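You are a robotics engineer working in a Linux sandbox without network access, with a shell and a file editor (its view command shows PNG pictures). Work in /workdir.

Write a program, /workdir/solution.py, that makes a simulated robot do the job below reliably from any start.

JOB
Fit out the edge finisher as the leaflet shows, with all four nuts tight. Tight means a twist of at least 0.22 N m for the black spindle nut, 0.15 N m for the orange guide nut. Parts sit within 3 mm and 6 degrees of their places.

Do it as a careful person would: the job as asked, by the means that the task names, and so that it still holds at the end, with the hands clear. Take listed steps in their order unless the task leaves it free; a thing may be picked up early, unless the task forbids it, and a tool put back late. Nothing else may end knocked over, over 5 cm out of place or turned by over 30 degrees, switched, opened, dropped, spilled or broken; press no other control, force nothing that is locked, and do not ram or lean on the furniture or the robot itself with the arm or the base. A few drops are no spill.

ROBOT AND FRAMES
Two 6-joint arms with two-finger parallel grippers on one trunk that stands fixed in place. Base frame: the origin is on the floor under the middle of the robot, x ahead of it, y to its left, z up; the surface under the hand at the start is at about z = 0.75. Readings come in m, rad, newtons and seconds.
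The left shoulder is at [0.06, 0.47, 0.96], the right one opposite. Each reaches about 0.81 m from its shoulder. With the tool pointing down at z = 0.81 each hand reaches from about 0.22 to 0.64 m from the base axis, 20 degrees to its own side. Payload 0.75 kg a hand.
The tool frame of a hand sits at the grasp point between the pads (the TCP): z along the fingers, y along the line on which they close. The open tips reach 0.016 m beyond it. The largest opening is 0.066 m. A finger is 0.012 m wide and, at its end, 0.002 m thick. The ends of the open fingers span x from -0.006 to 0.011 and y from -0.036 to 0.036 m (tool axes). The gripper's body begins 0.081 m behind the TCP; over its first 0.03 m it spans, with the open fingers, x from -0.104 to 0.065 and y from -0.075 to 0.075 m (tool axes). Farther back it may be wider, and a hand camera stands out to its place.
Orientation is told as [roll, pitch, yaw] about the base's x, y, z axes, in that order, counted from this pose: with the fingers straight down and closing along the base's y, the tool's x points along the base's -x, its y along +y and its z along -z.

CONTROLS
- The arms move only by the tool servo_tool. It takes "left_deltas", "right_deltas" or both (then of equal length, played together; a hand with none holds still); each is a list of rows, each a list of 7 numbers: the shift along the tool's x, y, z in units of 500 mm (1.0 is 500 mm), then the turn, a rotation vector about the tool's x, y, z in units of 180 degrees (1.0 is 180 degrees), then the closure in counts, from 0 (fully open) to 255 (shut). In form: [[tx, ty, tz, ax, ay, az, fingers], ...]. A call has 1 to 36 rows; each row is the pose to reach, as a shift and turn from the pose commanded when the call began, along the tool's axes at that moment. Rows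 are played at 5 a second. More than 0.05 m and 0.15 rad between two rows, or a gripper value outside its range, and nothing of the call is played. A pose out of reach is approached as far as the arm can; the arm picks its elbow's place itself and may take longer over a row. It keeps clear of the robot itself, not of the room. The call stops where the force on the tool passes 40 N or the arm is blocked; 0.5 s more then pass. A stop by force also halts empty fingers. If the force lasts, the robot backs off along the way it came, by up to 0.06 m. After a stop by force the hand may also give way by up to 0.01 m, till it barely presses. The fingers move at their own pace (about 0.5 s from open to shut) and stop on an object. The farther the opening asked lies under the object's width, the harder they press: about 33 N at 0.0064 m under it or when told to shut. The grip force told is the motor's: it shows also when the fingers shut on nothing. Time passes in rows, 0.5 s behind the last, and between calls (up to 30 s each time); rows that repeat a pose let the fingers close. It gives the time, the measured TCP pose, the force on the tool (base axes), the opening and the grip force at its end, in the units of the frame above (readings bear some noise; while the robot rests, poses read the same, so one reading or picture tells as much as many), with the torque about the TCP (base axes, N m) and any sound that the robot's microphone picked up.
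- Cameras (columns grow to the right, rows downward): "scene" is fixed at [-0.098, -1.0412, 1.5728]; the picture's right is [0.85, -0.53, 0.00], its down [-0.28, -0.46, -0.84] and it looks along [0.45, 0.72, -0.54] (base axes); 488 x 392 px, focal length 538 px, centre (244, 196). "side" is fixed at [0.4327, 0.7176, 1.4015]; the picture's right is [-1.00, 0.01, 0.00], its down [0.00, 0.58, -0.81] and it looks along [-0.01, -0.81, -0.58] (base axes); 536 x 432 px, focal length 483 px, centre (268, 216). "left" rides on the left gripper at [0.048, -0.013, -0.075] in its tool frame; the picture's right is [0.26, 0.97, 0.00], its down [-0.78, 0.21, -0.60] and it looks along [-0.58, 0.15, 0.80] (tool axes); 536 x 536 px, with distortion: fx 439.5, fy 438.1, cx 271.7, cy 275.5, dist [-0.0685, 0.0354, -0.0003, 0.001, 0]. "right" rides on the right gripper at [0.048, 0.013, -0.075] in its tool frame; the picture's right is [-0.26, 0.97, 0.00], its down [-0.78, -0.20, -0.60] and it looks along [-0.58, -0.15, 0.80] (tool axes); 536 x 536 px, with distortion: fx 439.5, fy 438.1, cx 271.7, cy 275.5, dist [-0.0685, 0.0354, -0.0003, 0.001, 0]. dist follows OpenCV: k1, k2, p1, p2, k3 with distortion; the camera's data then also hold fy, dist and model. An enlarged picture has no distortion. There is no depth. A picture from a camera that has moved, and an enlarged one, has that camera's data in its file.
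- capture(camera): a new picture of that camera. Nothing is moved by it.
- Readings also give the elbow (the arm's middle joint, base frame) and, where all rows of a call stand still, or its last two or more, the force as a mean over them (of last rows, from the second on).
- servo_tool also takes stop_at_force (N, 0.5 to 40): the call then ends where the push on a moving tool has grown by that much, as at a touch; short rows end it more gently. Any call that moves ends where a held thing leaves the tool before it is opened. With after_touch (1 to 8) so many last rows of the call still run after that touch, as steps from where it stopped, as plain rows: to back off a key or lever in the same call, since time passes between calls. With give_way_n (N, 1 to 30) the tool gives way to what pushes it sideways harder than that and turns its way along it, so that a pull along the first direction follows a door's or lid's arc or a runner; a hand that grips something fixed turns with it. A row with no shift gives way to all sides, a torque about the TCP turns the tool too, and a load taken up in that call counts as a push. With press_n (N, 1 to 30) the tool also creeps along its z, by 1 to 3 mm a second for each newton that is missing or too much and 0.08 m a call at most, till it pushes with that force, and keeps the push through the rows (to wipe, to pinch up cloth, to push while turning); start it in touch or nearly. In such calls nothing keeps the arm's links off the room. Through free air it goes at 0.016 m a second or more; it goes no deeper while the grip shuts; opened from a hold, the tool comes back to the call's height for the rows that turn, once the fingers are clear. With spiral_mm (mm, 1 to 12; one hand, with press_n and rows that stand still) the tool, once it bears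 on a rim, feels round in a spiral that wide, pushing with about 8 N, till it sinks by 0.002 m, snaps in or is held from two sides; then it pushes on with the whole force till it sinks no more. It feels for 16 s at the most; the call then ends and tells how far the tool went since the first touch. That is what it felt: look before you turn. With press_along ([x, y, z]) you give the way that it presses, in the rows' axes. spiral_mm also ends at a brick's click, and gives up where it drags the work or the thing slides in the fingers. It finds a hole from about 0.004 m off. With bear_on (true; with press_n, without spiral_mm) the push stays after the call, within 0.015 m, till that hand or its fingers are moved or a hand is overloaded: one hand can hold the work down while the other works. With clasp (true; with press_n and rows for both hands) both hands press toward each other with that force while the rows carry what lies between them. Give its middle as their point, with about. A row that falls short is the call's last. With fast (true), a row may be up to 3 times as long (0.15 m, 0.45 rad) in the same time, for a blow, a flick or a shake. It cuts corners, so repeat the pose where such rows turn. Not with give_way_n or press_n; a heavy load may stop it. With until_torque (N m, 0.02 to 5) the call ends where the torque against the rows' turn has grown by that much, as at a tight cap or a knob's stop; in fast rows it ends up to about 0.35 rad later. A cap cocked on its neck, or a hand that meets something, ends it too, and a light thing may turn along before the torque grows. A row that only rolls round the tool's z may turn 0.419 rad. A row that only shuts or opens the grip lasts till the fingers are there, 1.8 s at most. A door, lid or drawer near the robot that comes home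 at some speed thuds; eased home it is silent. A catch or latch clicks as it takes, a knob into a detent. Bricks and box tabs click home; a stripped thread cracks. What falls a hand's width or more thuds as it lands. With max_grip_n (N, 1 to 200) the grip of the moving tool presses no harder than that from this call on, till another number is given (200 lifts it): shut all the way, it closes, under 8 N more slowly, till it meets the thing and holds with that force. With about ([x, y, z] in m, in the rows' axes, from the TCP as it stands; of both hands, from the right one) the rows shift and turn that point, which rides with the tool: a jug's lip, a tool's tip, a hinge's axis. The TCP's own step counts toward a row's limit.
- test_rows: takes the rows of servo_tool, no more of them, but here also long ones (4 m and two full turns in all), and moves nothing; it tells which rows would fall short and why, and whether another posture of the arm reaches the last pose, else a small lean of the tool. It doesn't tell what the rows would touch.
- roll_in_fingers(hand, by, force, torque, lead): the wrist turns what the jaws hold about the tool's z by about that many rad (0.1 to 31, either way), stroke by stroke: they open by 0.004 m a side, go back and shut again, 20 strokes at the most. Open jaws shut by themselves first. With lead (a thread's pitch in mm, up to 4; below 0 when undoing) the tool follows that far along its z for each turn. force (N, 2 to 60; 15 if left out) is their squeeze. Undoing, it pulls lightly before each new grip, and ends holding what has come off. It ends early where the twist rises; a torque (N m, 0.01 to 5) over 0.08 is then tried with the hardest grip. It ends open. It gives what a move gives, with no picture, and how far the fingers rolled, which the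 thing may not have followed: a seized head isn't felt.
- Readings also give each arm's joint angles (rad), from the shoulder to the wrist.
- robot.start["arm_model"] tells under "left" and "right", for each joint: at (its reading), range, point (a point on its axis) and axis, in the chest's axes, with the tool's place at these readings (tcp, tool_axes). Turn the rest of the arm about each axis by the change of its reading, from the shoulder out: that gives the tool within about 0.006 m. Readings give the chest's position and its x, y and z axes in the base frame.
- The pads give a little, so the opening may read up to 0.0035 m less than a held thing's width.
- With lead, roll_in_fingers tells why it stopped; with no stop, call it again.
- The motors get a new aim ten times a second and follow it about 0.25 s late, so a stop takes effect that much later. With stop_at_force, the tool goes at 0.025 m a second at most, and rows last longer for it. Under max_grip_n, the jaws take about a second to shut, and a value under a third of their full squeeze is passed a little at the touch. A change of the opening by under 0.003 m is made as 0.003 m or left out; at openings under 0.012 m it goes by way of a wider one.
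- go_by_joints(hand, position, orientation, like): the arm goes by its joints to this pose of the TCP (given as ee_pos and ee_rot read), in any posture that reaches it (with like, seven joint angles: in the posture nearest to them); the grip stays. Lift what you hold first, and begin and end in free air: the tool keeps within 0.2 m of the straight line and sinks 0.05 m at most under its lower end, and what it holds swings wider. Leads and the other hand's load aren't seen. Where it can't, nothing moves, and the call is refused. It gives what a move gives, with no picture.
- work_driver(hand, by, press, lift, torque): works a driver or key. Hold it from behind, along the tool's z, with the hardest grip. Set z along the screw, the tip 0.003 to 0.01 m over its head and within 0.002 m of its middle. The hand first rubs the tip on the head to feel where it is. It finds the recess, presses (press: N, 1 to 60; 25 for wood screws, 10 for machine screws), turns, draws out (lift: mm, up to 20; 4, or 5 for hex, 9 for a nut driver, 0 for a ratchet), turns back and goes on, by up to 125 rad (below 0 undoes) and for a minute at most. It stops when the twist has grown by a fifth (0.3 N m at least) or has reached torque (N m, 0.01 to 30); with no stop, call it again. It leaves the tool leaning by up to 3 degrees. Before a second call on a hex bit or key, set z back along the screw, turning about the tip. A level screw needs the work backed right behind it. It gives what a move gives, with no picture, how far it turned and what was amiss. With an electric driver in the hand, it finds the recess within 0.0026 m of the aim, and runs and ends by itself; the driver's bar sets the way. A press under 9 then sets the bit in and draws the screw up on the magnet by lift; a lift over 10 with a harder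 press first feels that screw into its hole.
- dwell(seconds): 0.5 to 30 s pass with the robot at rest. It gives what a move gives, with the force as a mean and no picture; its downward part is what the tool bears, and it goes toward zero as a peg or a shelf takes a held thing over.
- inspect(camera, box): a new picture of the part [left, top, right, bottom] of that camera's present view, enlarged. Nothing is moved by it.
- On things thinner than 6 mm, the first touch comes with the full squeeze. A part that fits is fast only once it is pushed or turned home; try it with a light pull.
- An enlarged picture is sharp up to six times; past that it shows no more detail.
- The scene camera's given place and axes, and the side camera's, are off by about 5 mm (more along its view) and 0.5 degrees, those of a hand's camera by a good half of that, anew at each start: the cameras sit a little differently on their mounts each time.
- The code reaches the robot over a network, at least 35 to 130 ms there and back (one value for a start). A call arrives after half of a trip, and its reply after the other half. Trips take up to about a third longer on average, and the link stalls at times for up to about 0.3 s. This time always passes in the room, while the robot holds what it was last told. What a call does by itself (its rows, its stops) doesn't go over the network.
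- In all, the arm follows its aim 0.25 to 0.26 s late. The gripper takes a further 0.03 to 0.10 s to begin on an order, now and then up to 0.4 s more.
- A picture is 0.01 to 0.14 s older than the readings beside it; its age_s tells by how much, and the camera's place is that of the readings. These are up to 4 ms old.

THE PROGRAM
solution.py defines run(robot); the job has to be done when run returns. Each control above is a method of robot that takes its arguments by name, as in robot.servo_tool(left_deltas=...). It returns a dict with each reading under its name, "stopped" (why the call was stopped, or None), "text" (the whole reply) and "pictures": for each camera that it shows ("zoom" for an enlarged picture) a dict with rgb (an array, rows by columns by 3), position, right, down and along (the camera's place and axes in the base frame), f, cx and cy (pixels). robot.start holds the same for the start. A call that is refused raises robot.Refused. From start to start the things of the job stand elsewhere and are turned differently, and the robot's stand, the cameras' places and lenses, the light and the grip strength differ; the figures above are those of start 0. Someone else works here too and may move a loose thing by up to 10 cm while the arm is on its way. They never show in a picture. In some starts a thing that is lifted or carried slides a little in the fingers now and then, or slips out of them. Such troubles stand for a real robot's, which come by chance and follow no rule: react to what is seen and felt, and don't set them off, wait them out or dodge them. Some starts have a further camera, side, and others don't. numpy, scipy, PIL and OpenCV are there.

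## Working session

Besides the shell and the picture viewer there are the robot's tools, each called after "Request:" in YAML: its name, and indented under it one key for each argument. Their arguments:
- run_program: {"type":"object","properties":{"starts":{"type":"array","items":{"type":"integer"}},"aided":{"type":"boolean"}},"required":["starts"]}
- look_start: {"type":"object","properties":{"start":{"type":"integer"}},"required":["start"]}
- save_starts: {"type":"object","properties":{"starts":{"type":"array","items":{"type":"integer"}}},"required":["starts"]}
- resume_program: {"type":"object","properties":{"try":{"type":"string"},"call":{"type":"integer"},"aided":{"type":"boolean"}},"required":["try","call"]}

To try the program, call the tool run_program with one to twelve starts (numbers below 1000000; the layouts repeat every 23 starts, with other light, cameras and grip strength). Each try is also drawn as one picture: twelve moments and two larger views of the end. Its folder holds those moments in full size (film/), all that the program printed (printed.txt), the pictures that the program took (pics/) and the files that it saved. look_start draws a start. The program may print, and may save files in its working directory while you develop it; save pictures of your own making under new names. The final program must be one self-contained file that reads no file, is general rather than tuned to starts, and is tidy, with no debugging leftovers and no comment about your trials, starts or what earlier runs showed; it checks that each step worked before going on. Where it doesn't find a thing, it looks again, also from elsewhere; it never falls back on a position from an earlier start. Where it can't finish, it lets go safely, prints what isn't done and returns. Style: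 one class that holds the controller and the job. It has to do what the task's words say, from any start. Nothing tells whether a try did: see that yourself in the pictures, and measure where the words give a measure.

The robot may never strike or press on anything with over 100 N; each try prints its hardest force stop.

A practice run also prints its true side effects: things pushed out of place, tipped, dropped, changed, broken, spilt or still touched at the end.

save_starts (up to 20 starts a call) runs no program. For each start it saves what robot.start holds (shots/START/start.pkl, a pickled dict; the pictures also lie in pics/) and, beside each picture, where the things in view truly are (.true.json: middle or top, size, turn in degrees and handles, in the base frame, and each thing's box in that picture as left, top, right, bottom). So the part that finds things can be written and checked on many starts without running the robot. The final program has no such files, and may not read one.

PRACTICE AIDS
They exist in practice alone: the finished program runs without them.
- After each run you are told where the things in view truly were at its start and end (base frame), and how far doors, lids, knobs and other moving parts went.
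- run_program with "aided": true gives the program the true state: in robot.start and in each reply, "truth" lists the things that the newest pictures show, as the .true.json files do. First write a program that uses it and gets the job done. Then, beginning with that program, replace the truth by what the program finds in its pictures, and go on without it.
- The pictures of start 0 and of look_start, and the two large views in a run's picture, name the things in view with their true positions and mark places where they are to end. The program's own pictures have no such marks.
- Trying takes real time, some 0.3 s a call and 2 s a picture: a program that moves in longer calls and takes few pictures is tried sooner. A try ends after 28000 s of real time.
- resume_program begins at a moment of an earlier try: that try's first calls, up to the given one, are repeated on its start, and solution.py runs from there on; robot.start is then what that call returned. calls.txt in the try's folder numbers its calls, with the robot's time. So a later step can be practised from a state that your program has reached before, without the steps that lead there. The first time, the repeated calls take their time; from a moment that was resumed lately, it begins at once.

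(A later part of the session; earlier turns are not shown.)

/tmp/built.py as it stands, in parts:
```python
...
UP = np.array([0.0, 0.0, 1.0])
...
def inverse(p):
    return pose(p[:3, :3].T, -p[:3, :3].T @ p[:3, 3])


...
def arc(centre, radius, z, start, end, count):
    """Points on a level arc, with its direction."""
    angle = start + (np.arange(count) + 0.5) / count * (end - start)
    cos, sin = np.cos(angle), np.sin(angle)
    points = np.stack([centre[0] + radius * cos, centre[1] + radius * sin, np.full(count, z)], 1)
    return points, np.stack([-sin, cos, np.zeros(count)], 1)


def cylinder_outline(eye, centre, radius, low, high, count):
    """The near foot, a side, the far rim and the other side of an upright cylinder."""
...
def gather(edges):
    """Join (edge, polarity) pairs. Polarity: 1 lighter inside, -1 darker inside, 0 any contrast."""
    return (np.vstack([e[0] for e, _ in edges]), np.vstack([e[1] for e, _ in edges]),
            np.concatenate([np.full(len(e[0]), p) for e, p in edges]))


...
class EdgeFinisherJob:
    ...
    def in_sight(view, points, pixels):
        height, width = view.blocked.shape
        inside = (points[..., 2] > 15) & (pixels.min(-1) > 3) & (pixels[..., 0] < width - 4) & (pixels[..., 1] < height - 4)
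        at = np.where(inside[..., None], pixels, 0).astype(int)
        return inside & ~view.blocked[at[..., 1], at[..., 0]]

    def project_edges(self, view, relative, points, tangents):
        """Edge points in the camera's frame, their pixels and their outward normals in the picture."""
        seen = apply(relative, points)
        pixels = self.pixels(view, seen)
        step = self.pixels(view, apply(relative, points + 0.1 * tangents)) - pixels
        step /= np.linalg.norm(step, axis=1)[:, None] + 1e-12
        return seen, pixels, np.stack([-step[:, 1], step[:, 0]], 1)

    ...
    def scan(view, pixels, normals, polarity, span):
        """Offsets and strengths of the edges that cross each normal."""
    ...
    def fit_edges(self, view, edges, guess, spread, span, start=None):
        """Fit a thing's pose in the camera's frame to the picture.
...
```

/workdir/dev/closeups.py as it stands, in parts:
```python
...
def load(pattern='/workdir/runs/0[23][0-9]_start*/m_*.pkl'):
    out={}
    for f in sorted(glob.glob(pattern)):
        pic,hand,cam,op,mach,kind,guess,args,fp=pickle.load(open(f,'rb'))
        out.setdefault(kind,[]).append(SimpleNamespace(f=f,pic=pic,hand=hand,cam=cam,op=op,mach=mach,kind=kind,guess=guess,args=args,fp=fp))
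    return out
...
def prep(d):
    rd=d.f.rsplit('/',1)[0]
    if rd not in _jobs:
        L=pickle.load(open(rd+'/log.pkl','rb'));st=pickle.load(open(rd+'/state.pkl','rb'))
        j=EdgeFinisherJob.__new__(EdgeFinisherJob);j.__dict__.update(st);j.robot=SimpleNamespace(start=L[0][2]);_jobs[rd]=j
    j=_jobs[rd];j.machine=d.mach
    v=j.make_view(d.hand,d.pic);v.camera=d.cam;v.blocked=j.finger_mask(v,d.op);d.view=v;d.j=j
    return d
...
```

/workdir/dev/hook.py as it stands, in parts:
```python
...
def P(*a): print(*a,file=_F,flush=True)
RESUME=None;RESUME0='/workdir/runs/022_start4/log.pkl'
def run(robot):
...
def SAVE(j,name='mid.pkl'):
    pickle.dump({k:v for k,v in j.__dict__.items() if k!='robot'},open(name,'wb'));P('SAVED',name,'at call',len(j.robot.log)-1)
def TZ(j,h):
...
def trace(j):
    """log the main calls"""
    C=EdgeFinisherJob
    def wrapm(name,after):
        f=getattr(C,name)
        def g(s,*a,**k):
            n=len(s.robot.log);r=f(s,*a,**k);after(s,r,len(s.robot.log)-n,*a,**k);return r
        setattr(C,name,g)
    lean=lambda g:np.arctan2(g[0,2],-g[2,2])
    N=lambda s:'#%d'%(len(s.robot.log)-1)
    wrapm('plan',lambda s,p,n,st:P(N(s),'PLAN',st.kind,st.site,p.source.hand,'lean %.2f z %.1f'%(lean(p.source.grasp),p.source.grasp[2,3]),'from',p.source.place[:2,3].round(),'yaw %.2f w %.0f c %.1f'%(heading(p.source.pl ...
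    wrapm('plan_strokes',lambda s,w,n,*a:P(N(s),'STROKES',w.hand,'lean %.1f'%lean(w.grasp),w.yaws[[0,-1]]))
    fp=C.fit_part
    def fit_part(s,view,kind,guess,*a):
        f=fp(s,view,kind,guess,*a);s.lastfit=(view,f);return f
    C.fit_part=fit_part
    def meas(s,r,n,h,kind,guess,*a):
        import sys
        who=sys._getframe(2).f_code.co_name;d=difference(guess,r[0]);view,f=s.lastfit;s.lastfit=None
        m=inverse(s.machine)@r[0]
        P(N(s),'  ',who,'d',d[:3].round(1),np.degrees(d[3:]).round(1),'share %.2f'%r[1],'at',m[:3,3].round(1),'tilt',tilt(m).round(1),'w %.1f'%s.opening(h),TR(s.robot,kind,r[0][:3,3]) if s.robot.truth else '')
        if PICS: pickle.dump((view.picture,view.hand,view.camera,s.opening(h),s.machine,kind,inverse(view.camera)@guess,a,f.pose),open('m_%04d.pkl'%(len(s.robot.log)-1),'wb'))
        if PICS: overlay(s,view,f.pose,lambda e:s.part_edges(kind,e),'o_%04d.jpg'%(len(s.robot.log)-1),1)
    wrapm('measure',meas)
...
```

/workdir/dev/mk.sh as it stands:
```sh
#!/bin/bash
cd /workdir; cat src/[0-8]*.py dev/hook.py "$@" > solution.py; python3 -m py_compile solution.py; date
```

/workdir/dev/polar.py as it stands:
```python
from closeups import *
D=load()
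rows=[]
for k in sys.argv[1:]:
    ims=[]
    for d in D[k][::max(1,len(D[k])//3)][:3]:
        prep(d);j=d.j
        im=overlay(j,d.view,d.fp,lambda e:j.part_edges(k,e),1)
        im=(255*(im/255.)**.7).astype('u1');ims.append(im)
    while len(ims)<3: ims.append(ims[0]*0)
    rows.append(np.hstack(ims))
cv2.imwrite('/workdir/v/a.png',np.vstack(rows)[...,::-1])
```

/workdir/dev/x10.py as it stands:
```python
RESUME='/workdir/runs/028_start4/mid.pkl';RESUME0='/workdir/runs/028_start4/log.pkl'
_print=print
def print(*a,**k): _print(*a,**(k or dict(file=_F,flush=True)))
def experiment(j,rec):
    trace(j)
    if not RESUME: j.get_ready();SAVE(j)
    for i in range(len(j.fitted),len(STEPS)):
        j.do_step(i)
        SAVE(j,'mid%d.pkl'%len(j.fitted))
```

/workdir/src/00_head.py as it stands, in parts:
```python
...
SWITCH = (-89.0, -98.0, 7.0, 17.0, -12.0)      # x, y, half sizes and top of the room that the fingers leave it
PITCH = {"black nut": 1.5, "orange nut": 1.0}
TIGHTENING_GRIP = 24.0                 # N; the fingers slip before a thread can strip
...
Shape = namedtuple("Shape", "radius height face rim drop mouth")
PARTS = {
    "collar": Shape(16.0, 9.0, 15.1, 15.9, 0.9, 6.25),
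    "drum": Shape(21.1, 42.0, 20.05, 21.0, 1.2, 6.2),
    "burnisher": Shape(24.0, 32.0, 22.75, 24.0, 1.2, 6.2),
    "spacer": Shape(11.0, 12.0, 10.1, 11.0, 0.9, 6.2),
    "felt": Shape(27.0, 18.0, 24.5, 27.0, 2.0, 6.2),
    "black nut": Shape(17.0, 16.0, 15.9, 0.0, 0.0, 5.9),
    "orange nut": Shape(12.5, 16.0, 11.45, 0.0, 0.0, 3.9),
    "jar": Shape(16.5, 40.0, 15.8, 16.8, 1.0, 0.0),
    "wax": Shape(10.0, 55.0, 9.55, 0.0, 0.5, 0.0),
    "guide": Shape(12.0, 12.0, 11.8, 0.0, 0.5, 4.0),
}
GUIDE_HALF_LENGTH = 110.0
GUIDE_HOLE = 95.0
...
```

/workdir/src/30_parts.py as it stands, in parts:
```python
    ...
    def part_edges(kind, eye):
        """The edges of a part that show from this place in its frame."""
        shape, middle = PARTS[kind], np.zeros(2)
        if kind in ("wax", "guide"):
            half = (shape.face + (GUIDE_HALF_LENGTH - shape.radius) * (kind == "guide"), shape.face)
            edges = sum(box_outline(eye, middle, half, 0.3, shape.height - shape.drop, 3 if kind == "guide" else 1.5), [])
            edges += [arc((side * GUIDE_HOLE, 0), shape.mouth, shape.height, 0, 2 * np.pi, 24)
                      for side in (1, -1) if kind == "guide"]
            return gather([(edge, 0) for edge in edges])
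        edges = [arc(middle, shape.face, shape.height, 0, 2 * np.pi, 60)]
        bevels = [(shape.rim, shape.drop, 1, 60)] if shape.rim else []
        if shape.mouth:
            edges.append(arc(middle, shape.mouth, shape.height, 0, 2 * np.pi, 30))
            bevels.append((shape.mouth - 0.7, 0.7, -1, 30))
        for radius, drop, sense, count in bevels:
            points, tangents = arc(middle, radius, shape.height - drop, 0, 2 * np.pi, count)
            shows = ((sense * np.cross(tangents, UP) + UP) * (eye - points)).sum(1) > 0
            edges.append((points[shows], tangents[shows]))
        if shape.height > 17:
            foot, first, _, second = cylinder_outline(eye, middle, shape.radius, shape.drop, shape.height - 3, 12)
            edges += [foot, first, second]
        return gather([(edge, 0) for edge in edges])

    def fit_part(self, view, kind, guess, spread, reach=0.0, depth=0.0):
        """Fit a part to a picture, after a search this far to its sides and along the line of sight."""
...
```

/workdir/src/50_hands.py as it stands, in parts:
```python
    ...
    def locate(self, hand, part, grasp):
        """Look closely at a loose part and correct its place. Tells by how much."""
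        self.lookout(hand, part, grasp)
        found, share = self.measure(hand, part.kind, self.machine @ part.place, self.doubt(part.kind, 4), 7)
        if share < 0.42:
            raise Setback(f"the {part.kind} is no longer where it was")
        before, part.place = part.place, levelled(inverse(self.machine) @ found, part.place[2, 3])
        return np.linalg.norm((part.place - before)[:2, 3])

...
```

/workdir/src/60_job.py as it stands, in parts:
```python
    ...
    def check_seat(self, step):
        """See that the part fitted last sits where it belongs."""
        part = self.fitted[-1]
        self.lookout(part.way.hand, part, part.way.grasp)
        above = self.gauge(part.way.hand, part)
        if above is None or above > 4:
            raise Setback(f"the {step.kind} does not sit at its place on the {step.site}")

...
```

View /workdir/v/a.png

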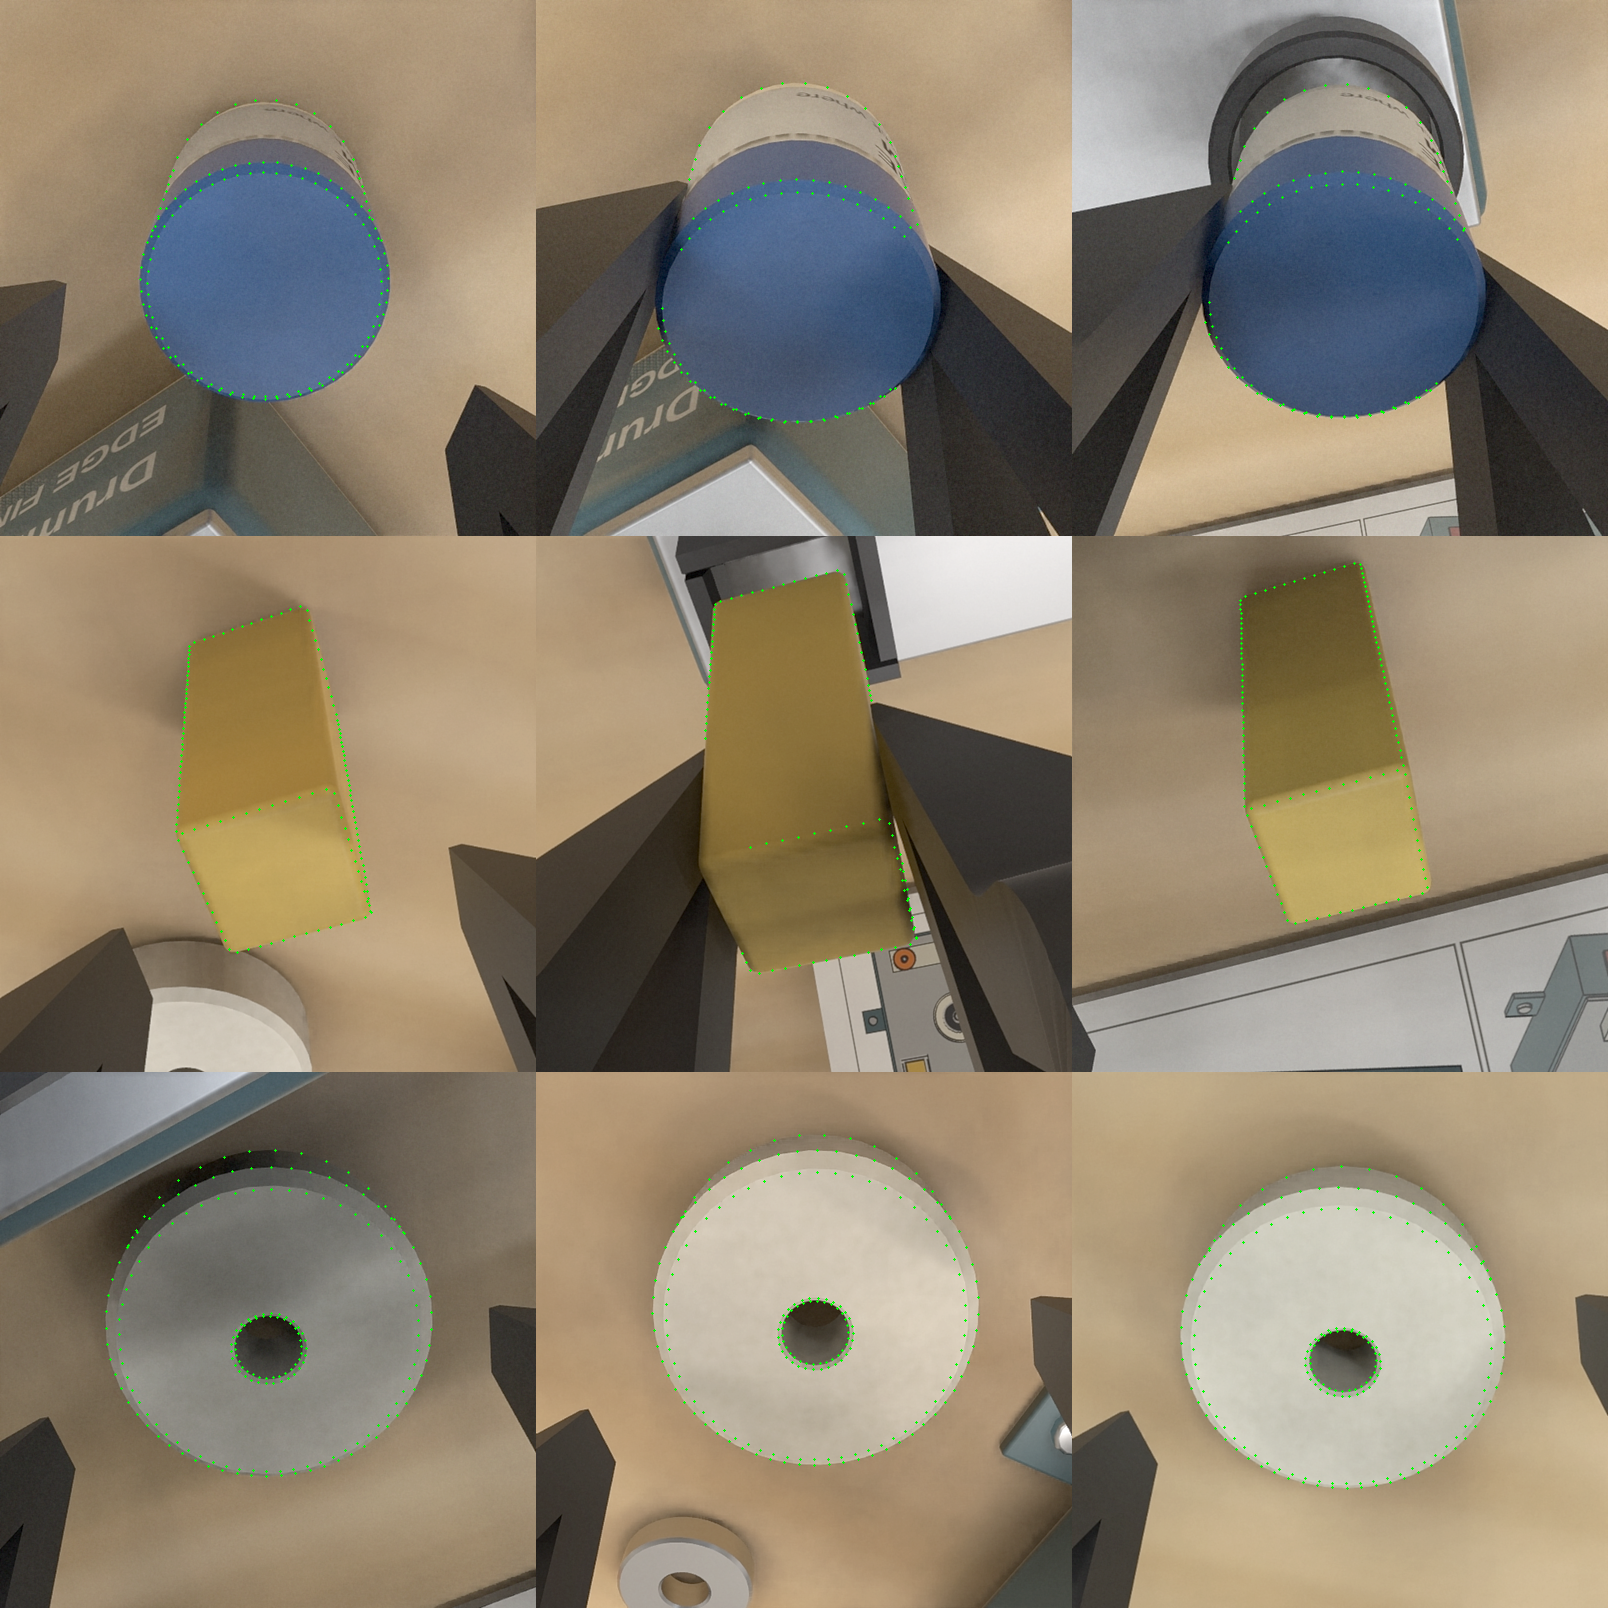

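```bash
cd /workdir/dev && cat > shape2.py <<'EOF'
from closeups import *
D=load()
S={ # radius,height,face,drop,mouth,bore,sink,foot,lift
 'collar':dict(radius=16,height=9,face=15.2,drop=.8,mouth=6.3,bore=5.6,sink=.7),
 'drum':dict(radius=21,height=42,face=20,drop=1,mouth=6.3,bore=5.6,sink=.7,foot=21.1,lift=1.2),
 'burnisher':dict(radius=24,height=32,face=22.8,drop=1.2,mouth=6.3,bore=5.6,sink=.7,foot=24,lift=1.2),
 'spacer':dict(radius=11,height=12,face=10.2,drop=.8,mouth=6.3,bore=5.6,sink=.7),
 'felt':dict(radius=27,height=18,face=25,drop=2,mouth=6.3,bore=5.6,sink=.7,foot=27,lift=2),
 'black nut':dict(radius=0,height=16,face=16,drop=0,mouth=5.9,bore=5.2,sink=.7),
 'orange nut':dict(radius=0,height=16,face=11.5,drop=0,mouth=3.9,bore=3.2,sink=.7),
 'jar':dict(radius=17,height=40,face=16,drop=1,mouth=0,foot=16.5,lift=1.5),
}
def rings(s,eye):
    m=np.zeros(2);E={'face':arc(m,s['face'],s['height'],0,2*np.pi,60)}
    def bev(r,dr,drop,sense,n):
        p,t=arc(m,r,s['height']-drop,0,2*np.pi,n);sh=((sense*np.cross(t,UP)*drop+UP*dr)*(eye-p)).sum(1)>0;return p[sh],t[sh]
    if s['radius']: E['rim']=bev(s['radius'],s['radius']-s['face'],s['drop'],1,60)
    if s['mouth']:
        E['mouth']=arc(m,s['mouth'],s['height'],0,2*np.pi,30);E['bore']=bev(s['bore'],s['mouth']-s['bore'],s['sink'],-1,30)
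    if s.get('foot'):
        f,a,_,b=cylinder_outline(eye,m,s['foot'],s['lift'],s['height']-9,12);E['foot']=f;E['sides']=(np.vstack([a[0],b[0]]),np.vstack([a[1],b[1]]))
    return E
def edges(s): return lambda eye: gather([(e,0) for e in rings(s,eye).values()])
def run(k):
    s=S[k];data=[]
    for d in D[k]:
        prep(d)
        f=d.j.fit_edges(d.view,edges(s),d.fp,[3,3,3,.003,.003,.0001],5)
        if f.share>.25: d.p=f.pose;data.append(d)
    def score(upd=False,w=1.0,detail=False):
        tot=0;det={}
        for d in data:
            j=d.j;f=j.fit_edges(d.view,edges(s),d.fp,[3,3,3,.003,.003,.0001],3,d.p)
            acc=[]
            for name,(p,t) in rings(s,inverse(f.pose)[:3,3]).items():
                if not len(p): continue
                seen,px,n=j.project_edges(d.view,f.pose,p,t);u=j.in_sight(d.view,seen,px)
                if u.sum()<1: continue
                o,st=j.scan(d.view,px[u],n[u],np.zeros(u.sum()),4);v=(st*np.exp(-.5*(o/w)**2)).max(1);acc.append(v);det.setdefault(name,[]).append(v.mean())
            tot+=np.concatenate(acc).mean()
            if upd: d.p=f.pose;d.share=f.share
        return {a:round(float(np.mean(b)),2) for a,b in det.items()} if detail else tot/len(data)
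    fields=[f for f in s if f not in('radius','height') and s[f]]
    if 'nut' in k: fields.remove('face')
    for step,w in ((.3,1.5),(.1,1),(.05,.8)):
        best=score(True,w)
        for rep in range(2):
            for fl in fields:
                for sg in (1,-1):
                    while True:
                        old=s[fl];s[fl]=round(old+sg*step,2);v=score(False,w)
                        if v>best+1e-4: best=score(True,w)
                        else: s[fl]=old;break
    print(k,s,score(True,1,True))
    print('   z',np.array([(inverse(d.mach)@d.cam@d.p)[2,3]+52 for d in data if d.args[0][2]<1]).round(1),'dist',np.array([d.p[2,3] for d in data if d.args[0][2]<1]).round(),'share',np.array([d.share for d in data]),flush=True)
for k in sys.argv[1:]: run(k)
EOF
(python3 shape2.py collar drum burnisher spacer > /tmp/s1.txt 2>&1 &) ; python3 shape2.py felt "black nut" "orange nut" jar > /tmp/s2.txt 2>&1; sleep 20; cat /tmp/s1.txt /tmp/s2.txt
```

```text
collar {'radius': 16, 'height': 9, 'face': 15.2, 'drop': 0.85, 'mouth': 6.25, 'bore': 5.65, 'sink': 0.65} {'face': 0.62, 'rim': 0.41, 'mouth': 0.68, 'bore': 0.46}
   z [ 0.6  0.6  0.2  0.4  0.6  0.1  0.3 -0.3 -0.2] dist [120. 118. 119. 115. 150. 116. 146. 122. 155.] share [0.82 0.87 0.82 0.67 0.78 0.87 0.83 0.66 0.83 0.86 0.84 0.68 0.78 0.79 0.82 0.86 0.72 0.83]
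drum {'radius': 21, 'height': 42, 'face': 20.1, 'drop': 1.05, 'mouth': 5.55, 'bore': 5.6, 'sink': 0.8, 'foot': 21.1, 'lift': 1.0} {'face': 0.33, 'rim': 0.67, 'mouth': 0.33, 'bore': 0.53, 'foot': 0.7, 'sides': 0.73}
   z [1.7 1.8 1.9 2.7 3.2 2.4 3.4 2.  3.1] dist [141. 140. 141. 143. 176. 136. 165. 138. 171.] share [0.7  0.68 0.69 0.75 0.8  0.78 0.81 0.73 0.82]
burnisher {'radius': 24, 'height': 32, 'face': 23.0, 'drop': 1.2, 'mouth': 6.25, 'bore': 5.65, 'sink': 0.7, 'foot': 23.7, 'lift': 1.05} {'face': 0.45, 'rim': 0.62, 'mouth': 0.46, 'bore': 0.56, 'foot': 0.47, 'sides': 0.45}
   z [-0.1  0.2  0.3  0.3 -0.3 -0.1] dist [135. 170. 140. 174. 132. 160.] share [0.8  0.82 0.83 0.82 0.8  0.82]
spacer {'radius': 11, 'height': 12, 'face': 10.2, 'drop': 0.85, 'mouth': 6.25, 'bore': 5.65, 'sink': 0.65} {'face': 0.67, 'rim': 0.6, 'mouth': 0.75, 'bore': 0.49}
   z [0.  0.3 0.4 0.6] dist [119. 152. 123. 157.] share [0.86 0.88 0.87 0.88]
felt {'radius': 27, 'height': 18, 'face': 25, 'drop': 2.0, 'mouth': 6.3, 'bore': 5.6, 'sink': 0.55, 'foot': 27, 'lift': 2.1} {'face': 0.3, 'rim': 0.61, 'mouth': 0.38, 'bore': 0.75, 'foot': 0.31, 'sides': 0.41}
   z [0.3 0.2 0.2 0.1 0.2 0. ] dist [121. 152. 125. 160. 130. 166.] share [0.72 0.77 0.76 0.82 0.74 0.84]
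black nut {'radius': 0, 'height': 16, 'face': 16, 'drop': 0, 'mouth': 5.95, 'bore': 5.35, 'sink': 0.65} {'face': 0.52, 'mouth': 0.62, 'bore': 0.45}
   z [1.1 1.4 0.5 0.6 0.3 0.5] dist [121. 157. 123. 157. 126. 161.] share [0.84 0.85 0.82 0.86 0.81 0.85]
orange nut {'radius': 0, 'height': 16, 'face': 11.5, 'drop': 0, 'mouth': 3.95, 'bore': 3.35, 'sink': 0.6} {'face': 0.5, 'mouth': 0.55, 'bore': 0.69}
   z [ 0.6  0.8  0.3  0.5 -0.4 -0.1] dist [123. 159. 119. 146. 114. 132.] share [0.86 0.88 0.83 0.86 0.81 0.79]
jar {'radius': 17, 'height': 40, 'face': 16, 'drop': 1.15, 'mouth': 0, 'foot': 16.8, 'lift': 2.7} {'face': 0.32, 'rim': 0.61, 'foot': 0.45, 'sides': 0.41}
   z [ 0.3  0.4  0.4  0.4  0.2 -0.5 -0.5] dist [145. 146. 146. 146. 183. 133. 162.] share [0.81 0.75 0.73 0.67 0.79 0.75 0.79 0.62 0.78 0.73 0.73 0.66 0.75 0.85 0.73 0.71]
```

```bash
cd /workdir && python3 - <<'EOF'
import re
p='src/00_head.py';s=open(p).read()
a=s.index('PARTS = {');b=s.index('GUIDE_HALF_LENGTH =')
s=s[:a]+'''PARTS = {
    "collar": Shape(16.0, 9.0, 15.2, 16.0, 0.85, 6.25),
    "drum": Shape(21.35, 42.0, 20.4, 21.3, 1.05, 6.25),
    "burnisher": Shape(23.8, 32.0, 23.0, 24.0, 1.2, 6.25),
    "spacer": Shape(11.0, 12.0, 10.2, 11.0, 0.85, 6.25),
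    "felt": Shape(27.0, 18.0, 25.0, 27.0, 2.0, 6.25),
    "black nut": Shape(17.0, 16.0, 16.05, 0.0, 0.0, 5.95),
    "orange nut": Shape(12.5, 16.0, 11.5, 0.0, 0.0, 3.95),
    "jar": Shape(16.5, 40.0, 16.0, 17.0, 1.15, 0.0),
    "wax": Shape(10.0, 55.0, 9.55, 0.0, 0.5, 0.0),
    "guide": Shape(12.0, 12.0, 11.8, 0.0, 0.5, 4.0),
}
'''+s[b:]
open(p,'w').write(s)
p='src/30_parts.py';s=open(p).read()
s=s.replace("(shape.mouth - 0.7, 0.7, -1, 30)","(shape.mouth - 0.6, 0.6, -1, 30)")
open(p,'w').write(s)
EOF
cat > dev/chk.py <<'EOF'
from closeups import *
D=load()
for k in (sys.argv[1:] or D):
    z=[];sh=[];sh2=[]
    for d in D[k]:
        prep(d);j=d.j
        f=j.fit_part(d.view,k,d.guess,*d.args);sh.append(f.share)
        if f.share<.25: continue
        f2=j.fit_edges(d.view,lambda e:j.part_edges(k,e),f.pose,[3,3,3,.003,.003,.02 if k in('wax','guide') else .0001],5)
        if d.args[0][2]<1: z.append((inverse(d.mach)@d.cam@f2.pose)[2,3]+52);sh2.append(f2.share)
    print(k,'share',np.array(sh),'\n    free',np.array(sh2),'z',np.array(z).round(1))
EOF
cd dev; python3 chk.py
```

```text
jar share [0.76 0.74 0.73 0.66 0.73 0.74 0.78 0.6  0.73 0.71 0.73 0.65 0.69 0.8  0.65 0.66] 
    free [0.77 0.75 0.74 0.72 0.82 0.67 0.67] z [ 0.3  0.4  0.5  0.5  0.2 -0.5 -0.5]
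wax share [0.63 0.74 0.66 0.7  0.62 0.75 0.67 0.67 0.62 0.75 0.68 0.67 0.43 0.54 0.64 0.63 0.67 0.69] 
    free [0.65 0.7  0.64 0.79 0.59 0.71 0.7  0.68 0.69] z [0.6 1.5 0.5 1.9 0.4 1.  1.5 0.7 0.6]
collar share [0.8  0.87 0.82 0.67 0.   0.78 0.87 0.83 0.67 0.   0.82 0.86 0.84 0.68 0.77 0.79 0.82 0.86 0.72 0.82] 
    free [0.82 0.79 0.82 0.77 0.79 0.82 0.86 0.72 0.83] z [ 0.6  0.6  0.2  0.4  0.6  0.1  0.3 -0.3 -0.2]
drum share [0.72 0.7  0.71 0.67 0.72 0.75 0.77 0.73 0.79] 
    free [0.73 0.71 0.73 0.8  0.82 0.82 0.85 0.75 0.83] z [0.4 0.5 0.5 1.3 1.2 1.1 1.5 0.7 1.2]
burnisher share [0.8  0.82 0.82 0.82 0.77 0.81] 
    free [0.8  0.82 0.82 0.82 0.79 0.82] z [-0.1  0.1  0.3  0.3 -0.3 -0.2]
orange nut share [0.82 0.87 0.82 0.86 0.81 0.79] 
    free [0.86 0.88 0.83 0.86 0.81 0.79] z [ 0.7  0.8  0.3  0.5 -0.3 -0.1]
spacer share [0.86 0.88 0.87 0.88] 
    free [0.86 0.88 0.88 0.88] z [0.1 0.3 0.4 0.7]
black nut share [0.79 0.81 0.81 0.85 0.81 0.84] 
    free [0.84 0.85 0.82 0.86 0.81 0.84] z [0.8 1.  0.2 0.2 0.1 0.1]
felt share [0.71 0.77 0.76 0.81 0.74 0.84] 
    free [0.72 0.77 0.76 0.82 0.74 0.84] z [0.3 0.2 0.2 0.1 0.2 0. ]
guide share [0.82 0.86] 
    free [0.88 0.89] z [2.8 3.8]
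```

```bash
cd /workdir && sed -i 's/"drum": Shape(21.35, 42.0, 20.4, 21.3, 1.05, 6.25)/"drum": Shape(21.4, 42.0, 20.45, 21.38, 1.05, 6.25)/; s/"wax": Shape(10.0, 55.0, 9.55, 0.0, 0.5, 0.0)/"wax": Shape(10.0, 55.0, 9.65, 0.0, 0.5, 0.0)/; s/"guide": Shape(12.0, 12.0, 11.8, 0.0, 0.5, 4.0)/"guide": Shape(12.0, 12.0, 11.95, 0.0, 0.5, 4.0)/' src/00_head.py && cd dev && python3 chk.py drum wax guide && python3 polar.py guide
```

```text
drum share [0.73 0.71 0.72 0.72 0.79 0.79 0.84 0.74 0.83] 
    free [0.74 0.71 0.73 0.8  0.83 0.82 0.86 0.75 0.84] z [0.1 0.2 0.2 1.  0.8 0.9 1.1 0.3 0.8]
wax share [0.66 0.75 0.69 0.7  0.64 0.75 0.69 0.67 0.64 0.75 0.7  0.67 0.66 0.41 0.7  0.69 0.67 0.66] 
    free [0.7  0.7  0.68 0.8  0.64 0.74 0.71 0.68 0.71] z [ 0.6  0.7  0.6  1.   1.8  0.9  0.7 -0.5 -1.2]
guide share [0.87 0.89] 
    free [0.88 0.89] z [1.1 1.6]
```

View /workdir/v/a.png

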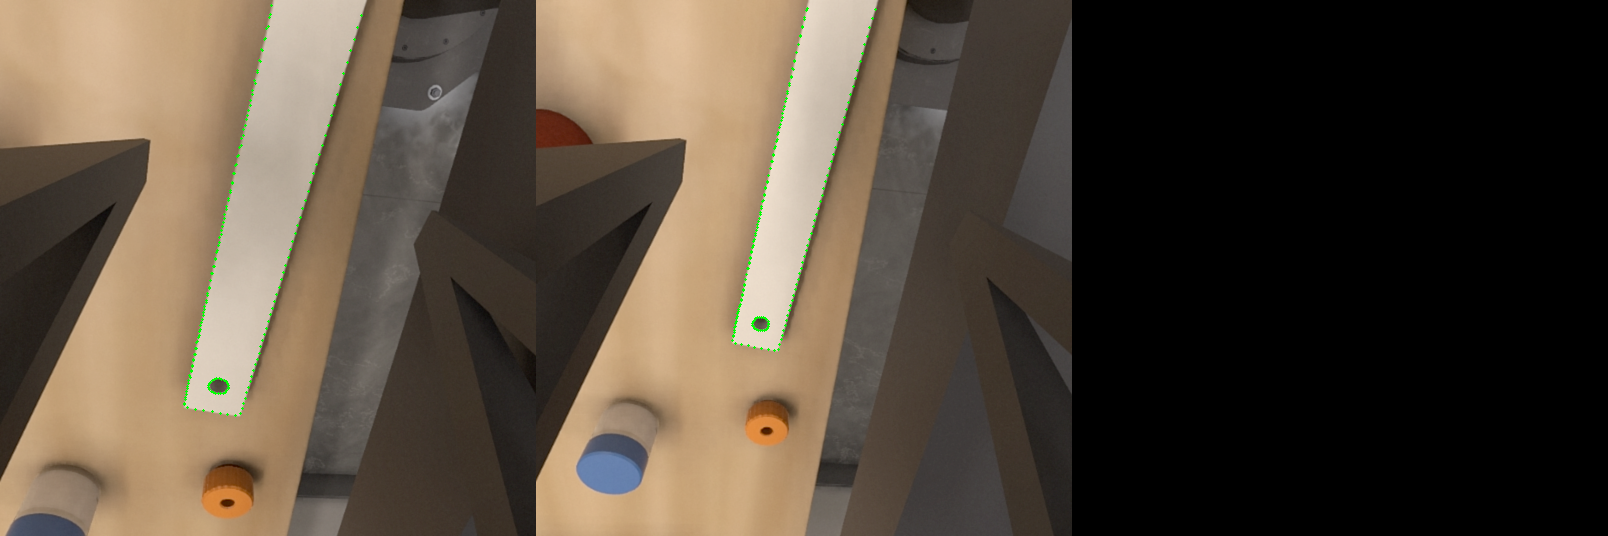

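```bash
cd /workdir && sed -i 's/"guide": Shape(12.0, 12.0, 11.95, 0.0, 0.5, 4.0)/"guide": Shape(12.0, 12.0, 12.0, 0.0, 0.1, 4.0)/' src/00_head.py && grep -n SAVED runs/031_start4/o.txt; tail -3 runs/031_start4/calls.txt; head -3 runs/031_start4/calls.txt; cut -c1-170 runs/031_start4/o.txt | head -60
```

```text
12:SAVED mid1.pkl at call 46
24:SAVED mid2.pkl at call 99
35:SAVED mid3.pkl at call 142
51:SAVED mid4.pkl at call 241
410 590.4 s servo_tool
411 591.4 s dwell
412 591.5 s inspect
1 2.6 s servo_tool
2 5.3 s servo_tool
3 7.9 s servo_tool
#0 PLAN jar round socket left lean 0.00 z 21.0 from [-100.  151.] yaw -0.87 w 51 c 0.0 to [ 58. 103.   0.] yaw -0.52 c 0.2 
#5    locate d [-1.1 -1.3  0.3] [-0.  -0.1  0. ] share 0.48 at [-101.8  150.9  -51.7] tilt [-0.   0.1] w 51.0 ([0.344, 0.161, 0.77], 165.0, 0)
#10    sink left -2.0 in 3 F [-4.0, 5.0, 3.0] 
#17    check_hold d [0.5 0.3 1. ] [ 0.  -0.8  0. ] share 0.67 at [-102.3  151.1  -31.3] tilt [0.1 0.1] w 32.5 ([0.343, 0.161, 0.79], 165.0, 1)
#23    check_hold d [-0.4  0.2 -0. ] [0.  0.1 0.1] share 0.70 at [ 58.3 103.4  21.4] tilt [ 0.1 -0.1] w 32.5 ([0.503, 0.113, 0.843], -175.0, 1)
#24    sight [-0.4   0.03 -0.34] [-0.02  0.02  0.06]
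#36    settle [ 0.4 -0.7  1.2] in 12
#40    sink left -0.5 in 4 F [3.0, -2.0, 1.0] [ 58.4 101.8   5.6]
#41    sink left 0.2 in 1 F [3.0, -2.0, 3.0] [ 58.5 102.1   1.2]
#41    let go at [ 58.5 102.1   1.2] tilt [-0.5  0.2] F [3.0, -2.0, 3.0]
#46    gauge d [ 0.1 -0.9  1.3] [ 0.  -0.3 -0. ] share 0.64 at [ 57.8 102.2   1.3] tilt [-0.3  0.1] w 51.5 ([0.503, 0.112, 0.822], -175.0, 0)
SAVED mid1.pkl at call 46
#46 PLAN wax square socket right lean 0.20 z 29.7 from [ 172. -227.] yaw 0.59 w 38 c 0.9 to [  60. -106.    0.] yaw -0.00 c 0.7 
#52    locate d [-0.5  0.4  0.1] [0.1 0.1 2.5] share 0.62 at [ 171.4 -227.3  -51.9] tilt [ 0.1 -0. ] w 38.0 ([0.617, -0.217, 0.777], -55.0, 0)
#63    sink left 0.5 in 6 F [-5.0, -3.0, 2.0] 
#74    settle [-0.   0.3  0.1] in 11
#77    check_hold d [0.1 0.2 1.1] [-0.  -1.1 -0.4] share 0.74 at [ 168.3 -227.8  -35.8] tilt [-0.2 -0.3] w 18.9 ([0.615, -0.218, 0.793], -55.0, 1)
#82    check_hold d [-0.2 -0.4  0.5] [ 0.1 -0.3 -0.1] share 0.68 at [  59.9 -106.3   26.3] tilt [-0.2  0.2] w 18.9 ([0.506, -0.097, 0.854], -91.0, 1)
#83    sight [-0.31 -0.12 -0.  ] [ 0.01 -0.01 -0.02]
#91    sink left -0.7 in 3 F [4.0, 4.0, 2.0] [  59.5 -106.5    8.3]
#94    sink left 0.5 in 3 F [2.0, 4.0, 7.0] [  59.8 -106.6    1.5]
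#94    let go at [  59.8 -106.6    1.5] tilt [-0.  -0.2] F [2.0, 4.0, 7.0]
#99    gauge d [-1.2 -0.2  2.7] [ 0.1 -0.7 -0.1] share 0.67 at [  58.9 -106.2    2.7] tilt [-0.7 -0.1] w 37.8 ([0.505, -0.097, 0.829], -90.0, 0)
SAVED mid2.pkl at call 99
#99 PLAN collar short spindle left lean 0.10 z 2.8 from [-154.  222.] yaw -0.87 w 50 c 0.1 to [12. 50.  0.] yaw -0.87 c 0.1 
#105    locate d [0.1 0.3 0.5] [ 0.1 -0.1  0. ] share 0.70 at [-153.3  222.2  -51.5] tilt [-0.2  0. ] w 51.5 ([0.292, 0.232, 0.754], 123.0, 0)
#112    sink left -0.2 in 4 F [-4.0, 4.0, 2.0] 
#117    check_hold d [ 0.1 -1.6  1.7] [-0.4  0.4  0. ] share 0.84 at [-154.   222.4  -28.8] tilt [ 0.6 -0.3] w 30.6 ([0.292, 0.232, 0.776], 123.0, 0)
#122    check_hold d [ 0.   0.3 -0. ] [ 0.2 -0.5  0.1] share 0.81 at [12.3 49.5 82.5] tilt [-0.6 -0. ] w 30.6 ([0.457, 0.059, 0.888], 122.0, 0)
#123    sight [-0.32  0.1   0.01] [-0.01 -0.01 -0.  ]
#135    sink left 0.6 in 7 F [2.0, -3.0, 2.0] [12.1 49.4 67.6]
#137    sink left -0.3 in 1 F [1.0, -1.0, 4.0] [11.9 49.8  0.7]
#137    let go at [11.9 49.8  0.7] tilt [ 0.1 -0.5] F [1.0, -1.0, 4.0]
#142    gauge d [-0.2 -0.8  1. ] [-0.  0. -0.] share 0.67 at [11.4 49.7  1. ] tilt [ 0.1 -0. ] w 50.4 ([0.457, 0.059, 0.806], 121.0, 0)
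SAVED mid3.pkl at call 142
#142 PLAN collar long spindle right lean 0.20 z 3.2 from [-106. -160.] yaw 0.87 w 50 c 0.5 to [ 12. -50.   5.] yaw 0.87 c 2.8 
#148    locate d [-0.   0.3 -0.3] [-0.  0.  0.] share 0.00 at [-105.9 -159.4  -52.3] tilt [-0.  0.] w 49.8 ([0.345, -0.222, 0.754], -101.0, 0)
Setback: the collar is no longer where it was.
#179 STOCK missing [] weakest [('burnisher', 2.2), ('felt', 2.43), ('drum', 2.53)]
#179 PLAN collar long spindle right lean 0.20 z 3.2 from [-100. -232.] yaw 0.70 w 50 c 0.5 to [ 12. -50.   5.] yaw 0.87 c 2.8 
#183    locate d [0.  0.5 0.1] [-0.1 -0.1 -0. ] share 0.70 at [-100.1 -231.8  -51.9] tilt [-0.2 -0. ] w 49.8 ([0.345, -0.222, 0.754], -101.0, 0)
#195    sink left -1.0 in 7 F [2.0, 1.0, 2.0] 
#200    check_hold d [0.5 0.5 1.3] [-0.2 -0.1 -0. ] share 0.82 at [-101.6 -231.7  -29.5] tilt [0.3 0.2] w 30.4 ([0.344, -0.222, 0.776], -101.0, 0)
#205    check_hold d [ 0.1 -0.2 -0.4] [-0.1  0.2 -0. ] share 0.81 at [ 12.6 -50.3 100.9] tilt [0.1 0.6] w 30.4 ([0.458, -0.04, 0.907], -91.0, 0)
#206    sight [-0.05 -0.04  0.18] [-0.01 -0.01 -0.02]
#218    settle [1.1 0.8 1.7] in 12
#222    sink left -1.4 in 4 F [8.0, 8.0, 1.0] [ 11.3 -51.1  85.8]
#236    sink left -1.5 in 13 F [6.0, 4.0, 2.0] [ 11.  -50.4   4.5]
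#236    let go at [ 11.  -50.4   4.5] tilt [-0.7 -0.4] F [6.0, 4.0, 2.0]
#241    gauge d [-0.7  0.3  0.7] [ 0.1  0.1 -0. ] share 0.68 at [ 11.5 -50.3   0.7] tilt [0.1 0. ] w 44.5 ([0.457, -0.04, 0.806], -90.0, 0)
SAVED mid4.pkl at call 241
#241 PLAN drum short spindle left lean 0.10 z 17.3 from [ 91. 264.] yaw -0.35 w 60 c 0.1 to [12. 50.  9.] yaw -0.87 c 0.1 
#247    locate d [0.1 0.3 0.1] [ 0.1 -0.1  0. ] share 0.37 at [ 91.2 264.1 -51.9] tilt [-0.1 -0.1] w 60.1 ([0.537, 0.274, 0.771], -158.0, 0)
Setback: the drum is no longer where it was.
#278 STOCK missing [] weakest [('burnisher', 2.19), ('felt', 2.4), ('drum', 2.53)]
#278 PLAN drum short spindle left lean 0.10 z 17.3 from [ 91. 264.] yaw -0.35 w 60 c 0.1 to [12. 50.  9.] yaw -0.87 c 0.1 
#283    locate d [-0.2  0.3  0.3] [ 0.1 -0.1  0.1] share 0.37 at [ 91.1 264.1 -51.7] tilt [-0.1 -0.1] w 60.1 ([0.537, 0.274, 0.771], -158.0, 0)
Setback: the drum is no longer where it was.
#314 STOCK missing [] weakest [('burnisher', 2.19), ('felt', 2.38), ('drum', 2.51)]
#314 PLAN drum short spindle left lean 0.10 z 17.3 from [ 91. 264.] yaw -0.35 w 60 c 0.1 to [12. 50.  9.] yaw -0.87 c 0.1 
```

```bash
cd /workdir && sed -n '332,337p' runs/031_start4/calls.txt && cat > dev/res.sh <<'EOF'
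#!/bin/bash
# usage: res.sh RUNDIRNAME midN.pkl [experiment file]   (RUNDIRNAME=none for a fresh run)
cd /workdir
X=${3:-dev/x10.py}
if [ "$1" = none ]; then echo "RESUME=None;BASE=0" > /tmp/res.py
else
C=$(grep "SAVED $2 at call" runs/$1/o.txt | tail -1 | awk '{print $NF}')
C=${CALL:-$C}
S=${1##*_start}
L=$(ls -d runs/*_start$S | while read d; do grep -q "^RESUME=None" <(grep "^RESUME=" $d/solution.py 2>/dev/null | tail -1) && [ -f $d/log.pkl ] && echo $d; done | tail -1)
echo "RESUME='/workdir/runs/$1/$2';RESUME0='/workdir/$L/log.pkl';BASE=$C" > /tmp/res.py
cat /tmp/res.py
fi
dev/mk.sh /tmp/res.py $X
EOF
chmod +x dev/res.sh
sed -i '1d' dev/x10.py
python3 - <<'EOF'
p='/workdir/dev/hook.py';s=open(p).read()
s=s.replace("P('SAVED',name,'at call',len(j.robot.log)-1)","P('SAVED',name,'at call',BASE+len(j.robot.log)-1)")
s=s.replace("N=lambda s:'#%d'%(len(s.robot.log)-1)","N=lambda s:'#%d'%(BASE+len(s.robot.log)-1)")
s=s.replace("open('m_%04d.pkl'%(len(s.robot.log)-1)","open('m_%04d.pkl'%(BASE+len(s.robot.log)-1)").replace("'o_%04d.jpg'%(len(s.robot.log)-1)","'o_%04d.jpg'%(BASE+len(s.robot.log)-1)")
s=s.replace("RESUME=None;RESUME0=","BASE=0;RESUME=None;RESUME0=")
open(p,'w').write(s)
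p='/workdir/src/50_hands.py';s=open(p).read()
s=s.replace("if share < 0.42:","if share < 0.4:")
open(p,'w').write(s)
p='/workdir/src/60_job.py';s=open(p).read()
s=s.replace("above > 4:","above > 2.8:")
open(p,'w').write(s)
EOF
CALL=334 dev/res.sh 031_start4 mid4.pkl; cat dev/x10.py; grep "^RESUME" runs/028_start4/solution.py
```

```text
332 437.3 s servo_tool
333 438.4 s dwell
334 438.5 s inspect
335 440.8 s servo_tool
336 444.8 s servo_tool
337 447.9 s servo_tool
RESUME='/workdir/runs/031_start4/mid4.pkl';RESUME0='/workdir/runs/028_start4/log.pkl';BASE=334
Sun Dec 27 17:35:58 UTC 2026
_print=print
def print(*a,**k): _print(*a,**(k or dict(file=_F,flush=True)))
def experiment(j,rec):
    trace(j)
    if not RESUME: j.get_ready();SAVE(j)
    for i in range(len(j.fitted),len(STEPS)):
        j.do_step(i)
        SAVE(j,'mid%d.pkl'%len(j.fitted))
RESUME=None;RESUME0='/workdir/runs/022_start4/log.pkl'
```

Request:
resume_program:
  try: "031_start4"
  call: 334
  aided: true

```text
start 4: the program ran to its end; ended at 810 s after 274 calls; force stops 0; side effects: none; picture: runs/033_start4/film.png
truly, at the start (base frame, m): steel collar middle [0.292, 0.232, 0.754], turned 123.0 degrees; sanding drum middle [0.537, 0.274, 0.771], turned -158.0 degrees; steel collar middle [0.222, 0.315, 0.754], turned -121.0 degrees; steel collar middle [0.339, -0.15, 0.754], turned -97.0 degrees; grooved burnisher middle [0.336, 0.019, 0.766], turned 171.0 degrees; brass spacer middle [0.415, -0.317, 0.756], turned -12.0 degrees; felt buff middle [0.698, -0.209, 0.759], turned -83.0 degrees; steel collar middle [0.494, -0.183, 0.754], turned -91.0 degrees; strap guide middle [0.256, -0.13, 0.756], turned 92.0 degrees; beeswax stick middle [0.617, -0.217, 0.777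], turned -55.0 degrees; little gum jar middle [0.344, 0.161, 0.77], turned 165.0 degrees; black spindle nut middle [0.327, 0.358, 0.758], turned 0.0 degrees; orange guide nut middle [0.355, 0.227, 0.758], turned -11.0 degrees; black spindle nut middle [0.336, -0.271, 0.758], turned 46.0 degrees; orange guide nut middle [0.309, -0.072, 0.758], turned 13.0 degrees; leaflet middle [0.736, 0.085, 0.883], turned -89.0 degrees
truly, at the end (base frame, m): steel collar middle [0.457, 0.059, 0.806], turned 121.0 degrees; sanding drum middle [0.457, 0.06, 0.832], turned 172.0 degrees; steel collar middle [0.222, 0.315, 0.754], turned -121.0 degrees; steel collar middle [0.457, -0.04, 0.806], turned -90.0 degrees; grooved burnisher middle [0.456, -0.04, 0.827], turned -139.0 degrees; brass spacer middle [0.457, -0.04, 0.849], turned 109.0 degrees; felt buff middle [0.699, -0.209, 0.759], turned -83.0 degrees; steel collar middle [0.494, -0.183, 0.754], turned -91.0 degrees; strap guide middle [0.256, -0.13, 0.756], turned 92.0 degrees; beeswax stick middle [0.505, -0.097, 0.829], turned -90.0 degrees; little gum jar middle [0.503, 0.112, 0.822], turned -175.0 degrees; black spindle nut middle [0.327, 0.358, 0.758], turned 0.0 degrees; orange guide nut middle [0.355, 0.227, 0.758], turned -11.0 degrees; black spindle nut middle [0.336, -0.271, 0.758], turned 46.0 degrees; orange guide nut middle [0.309, -0.072, 0.758], turned 13.0 degrees; care tray middle [0.396, 0.5, 0.764], turned -90.0 degrees
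```

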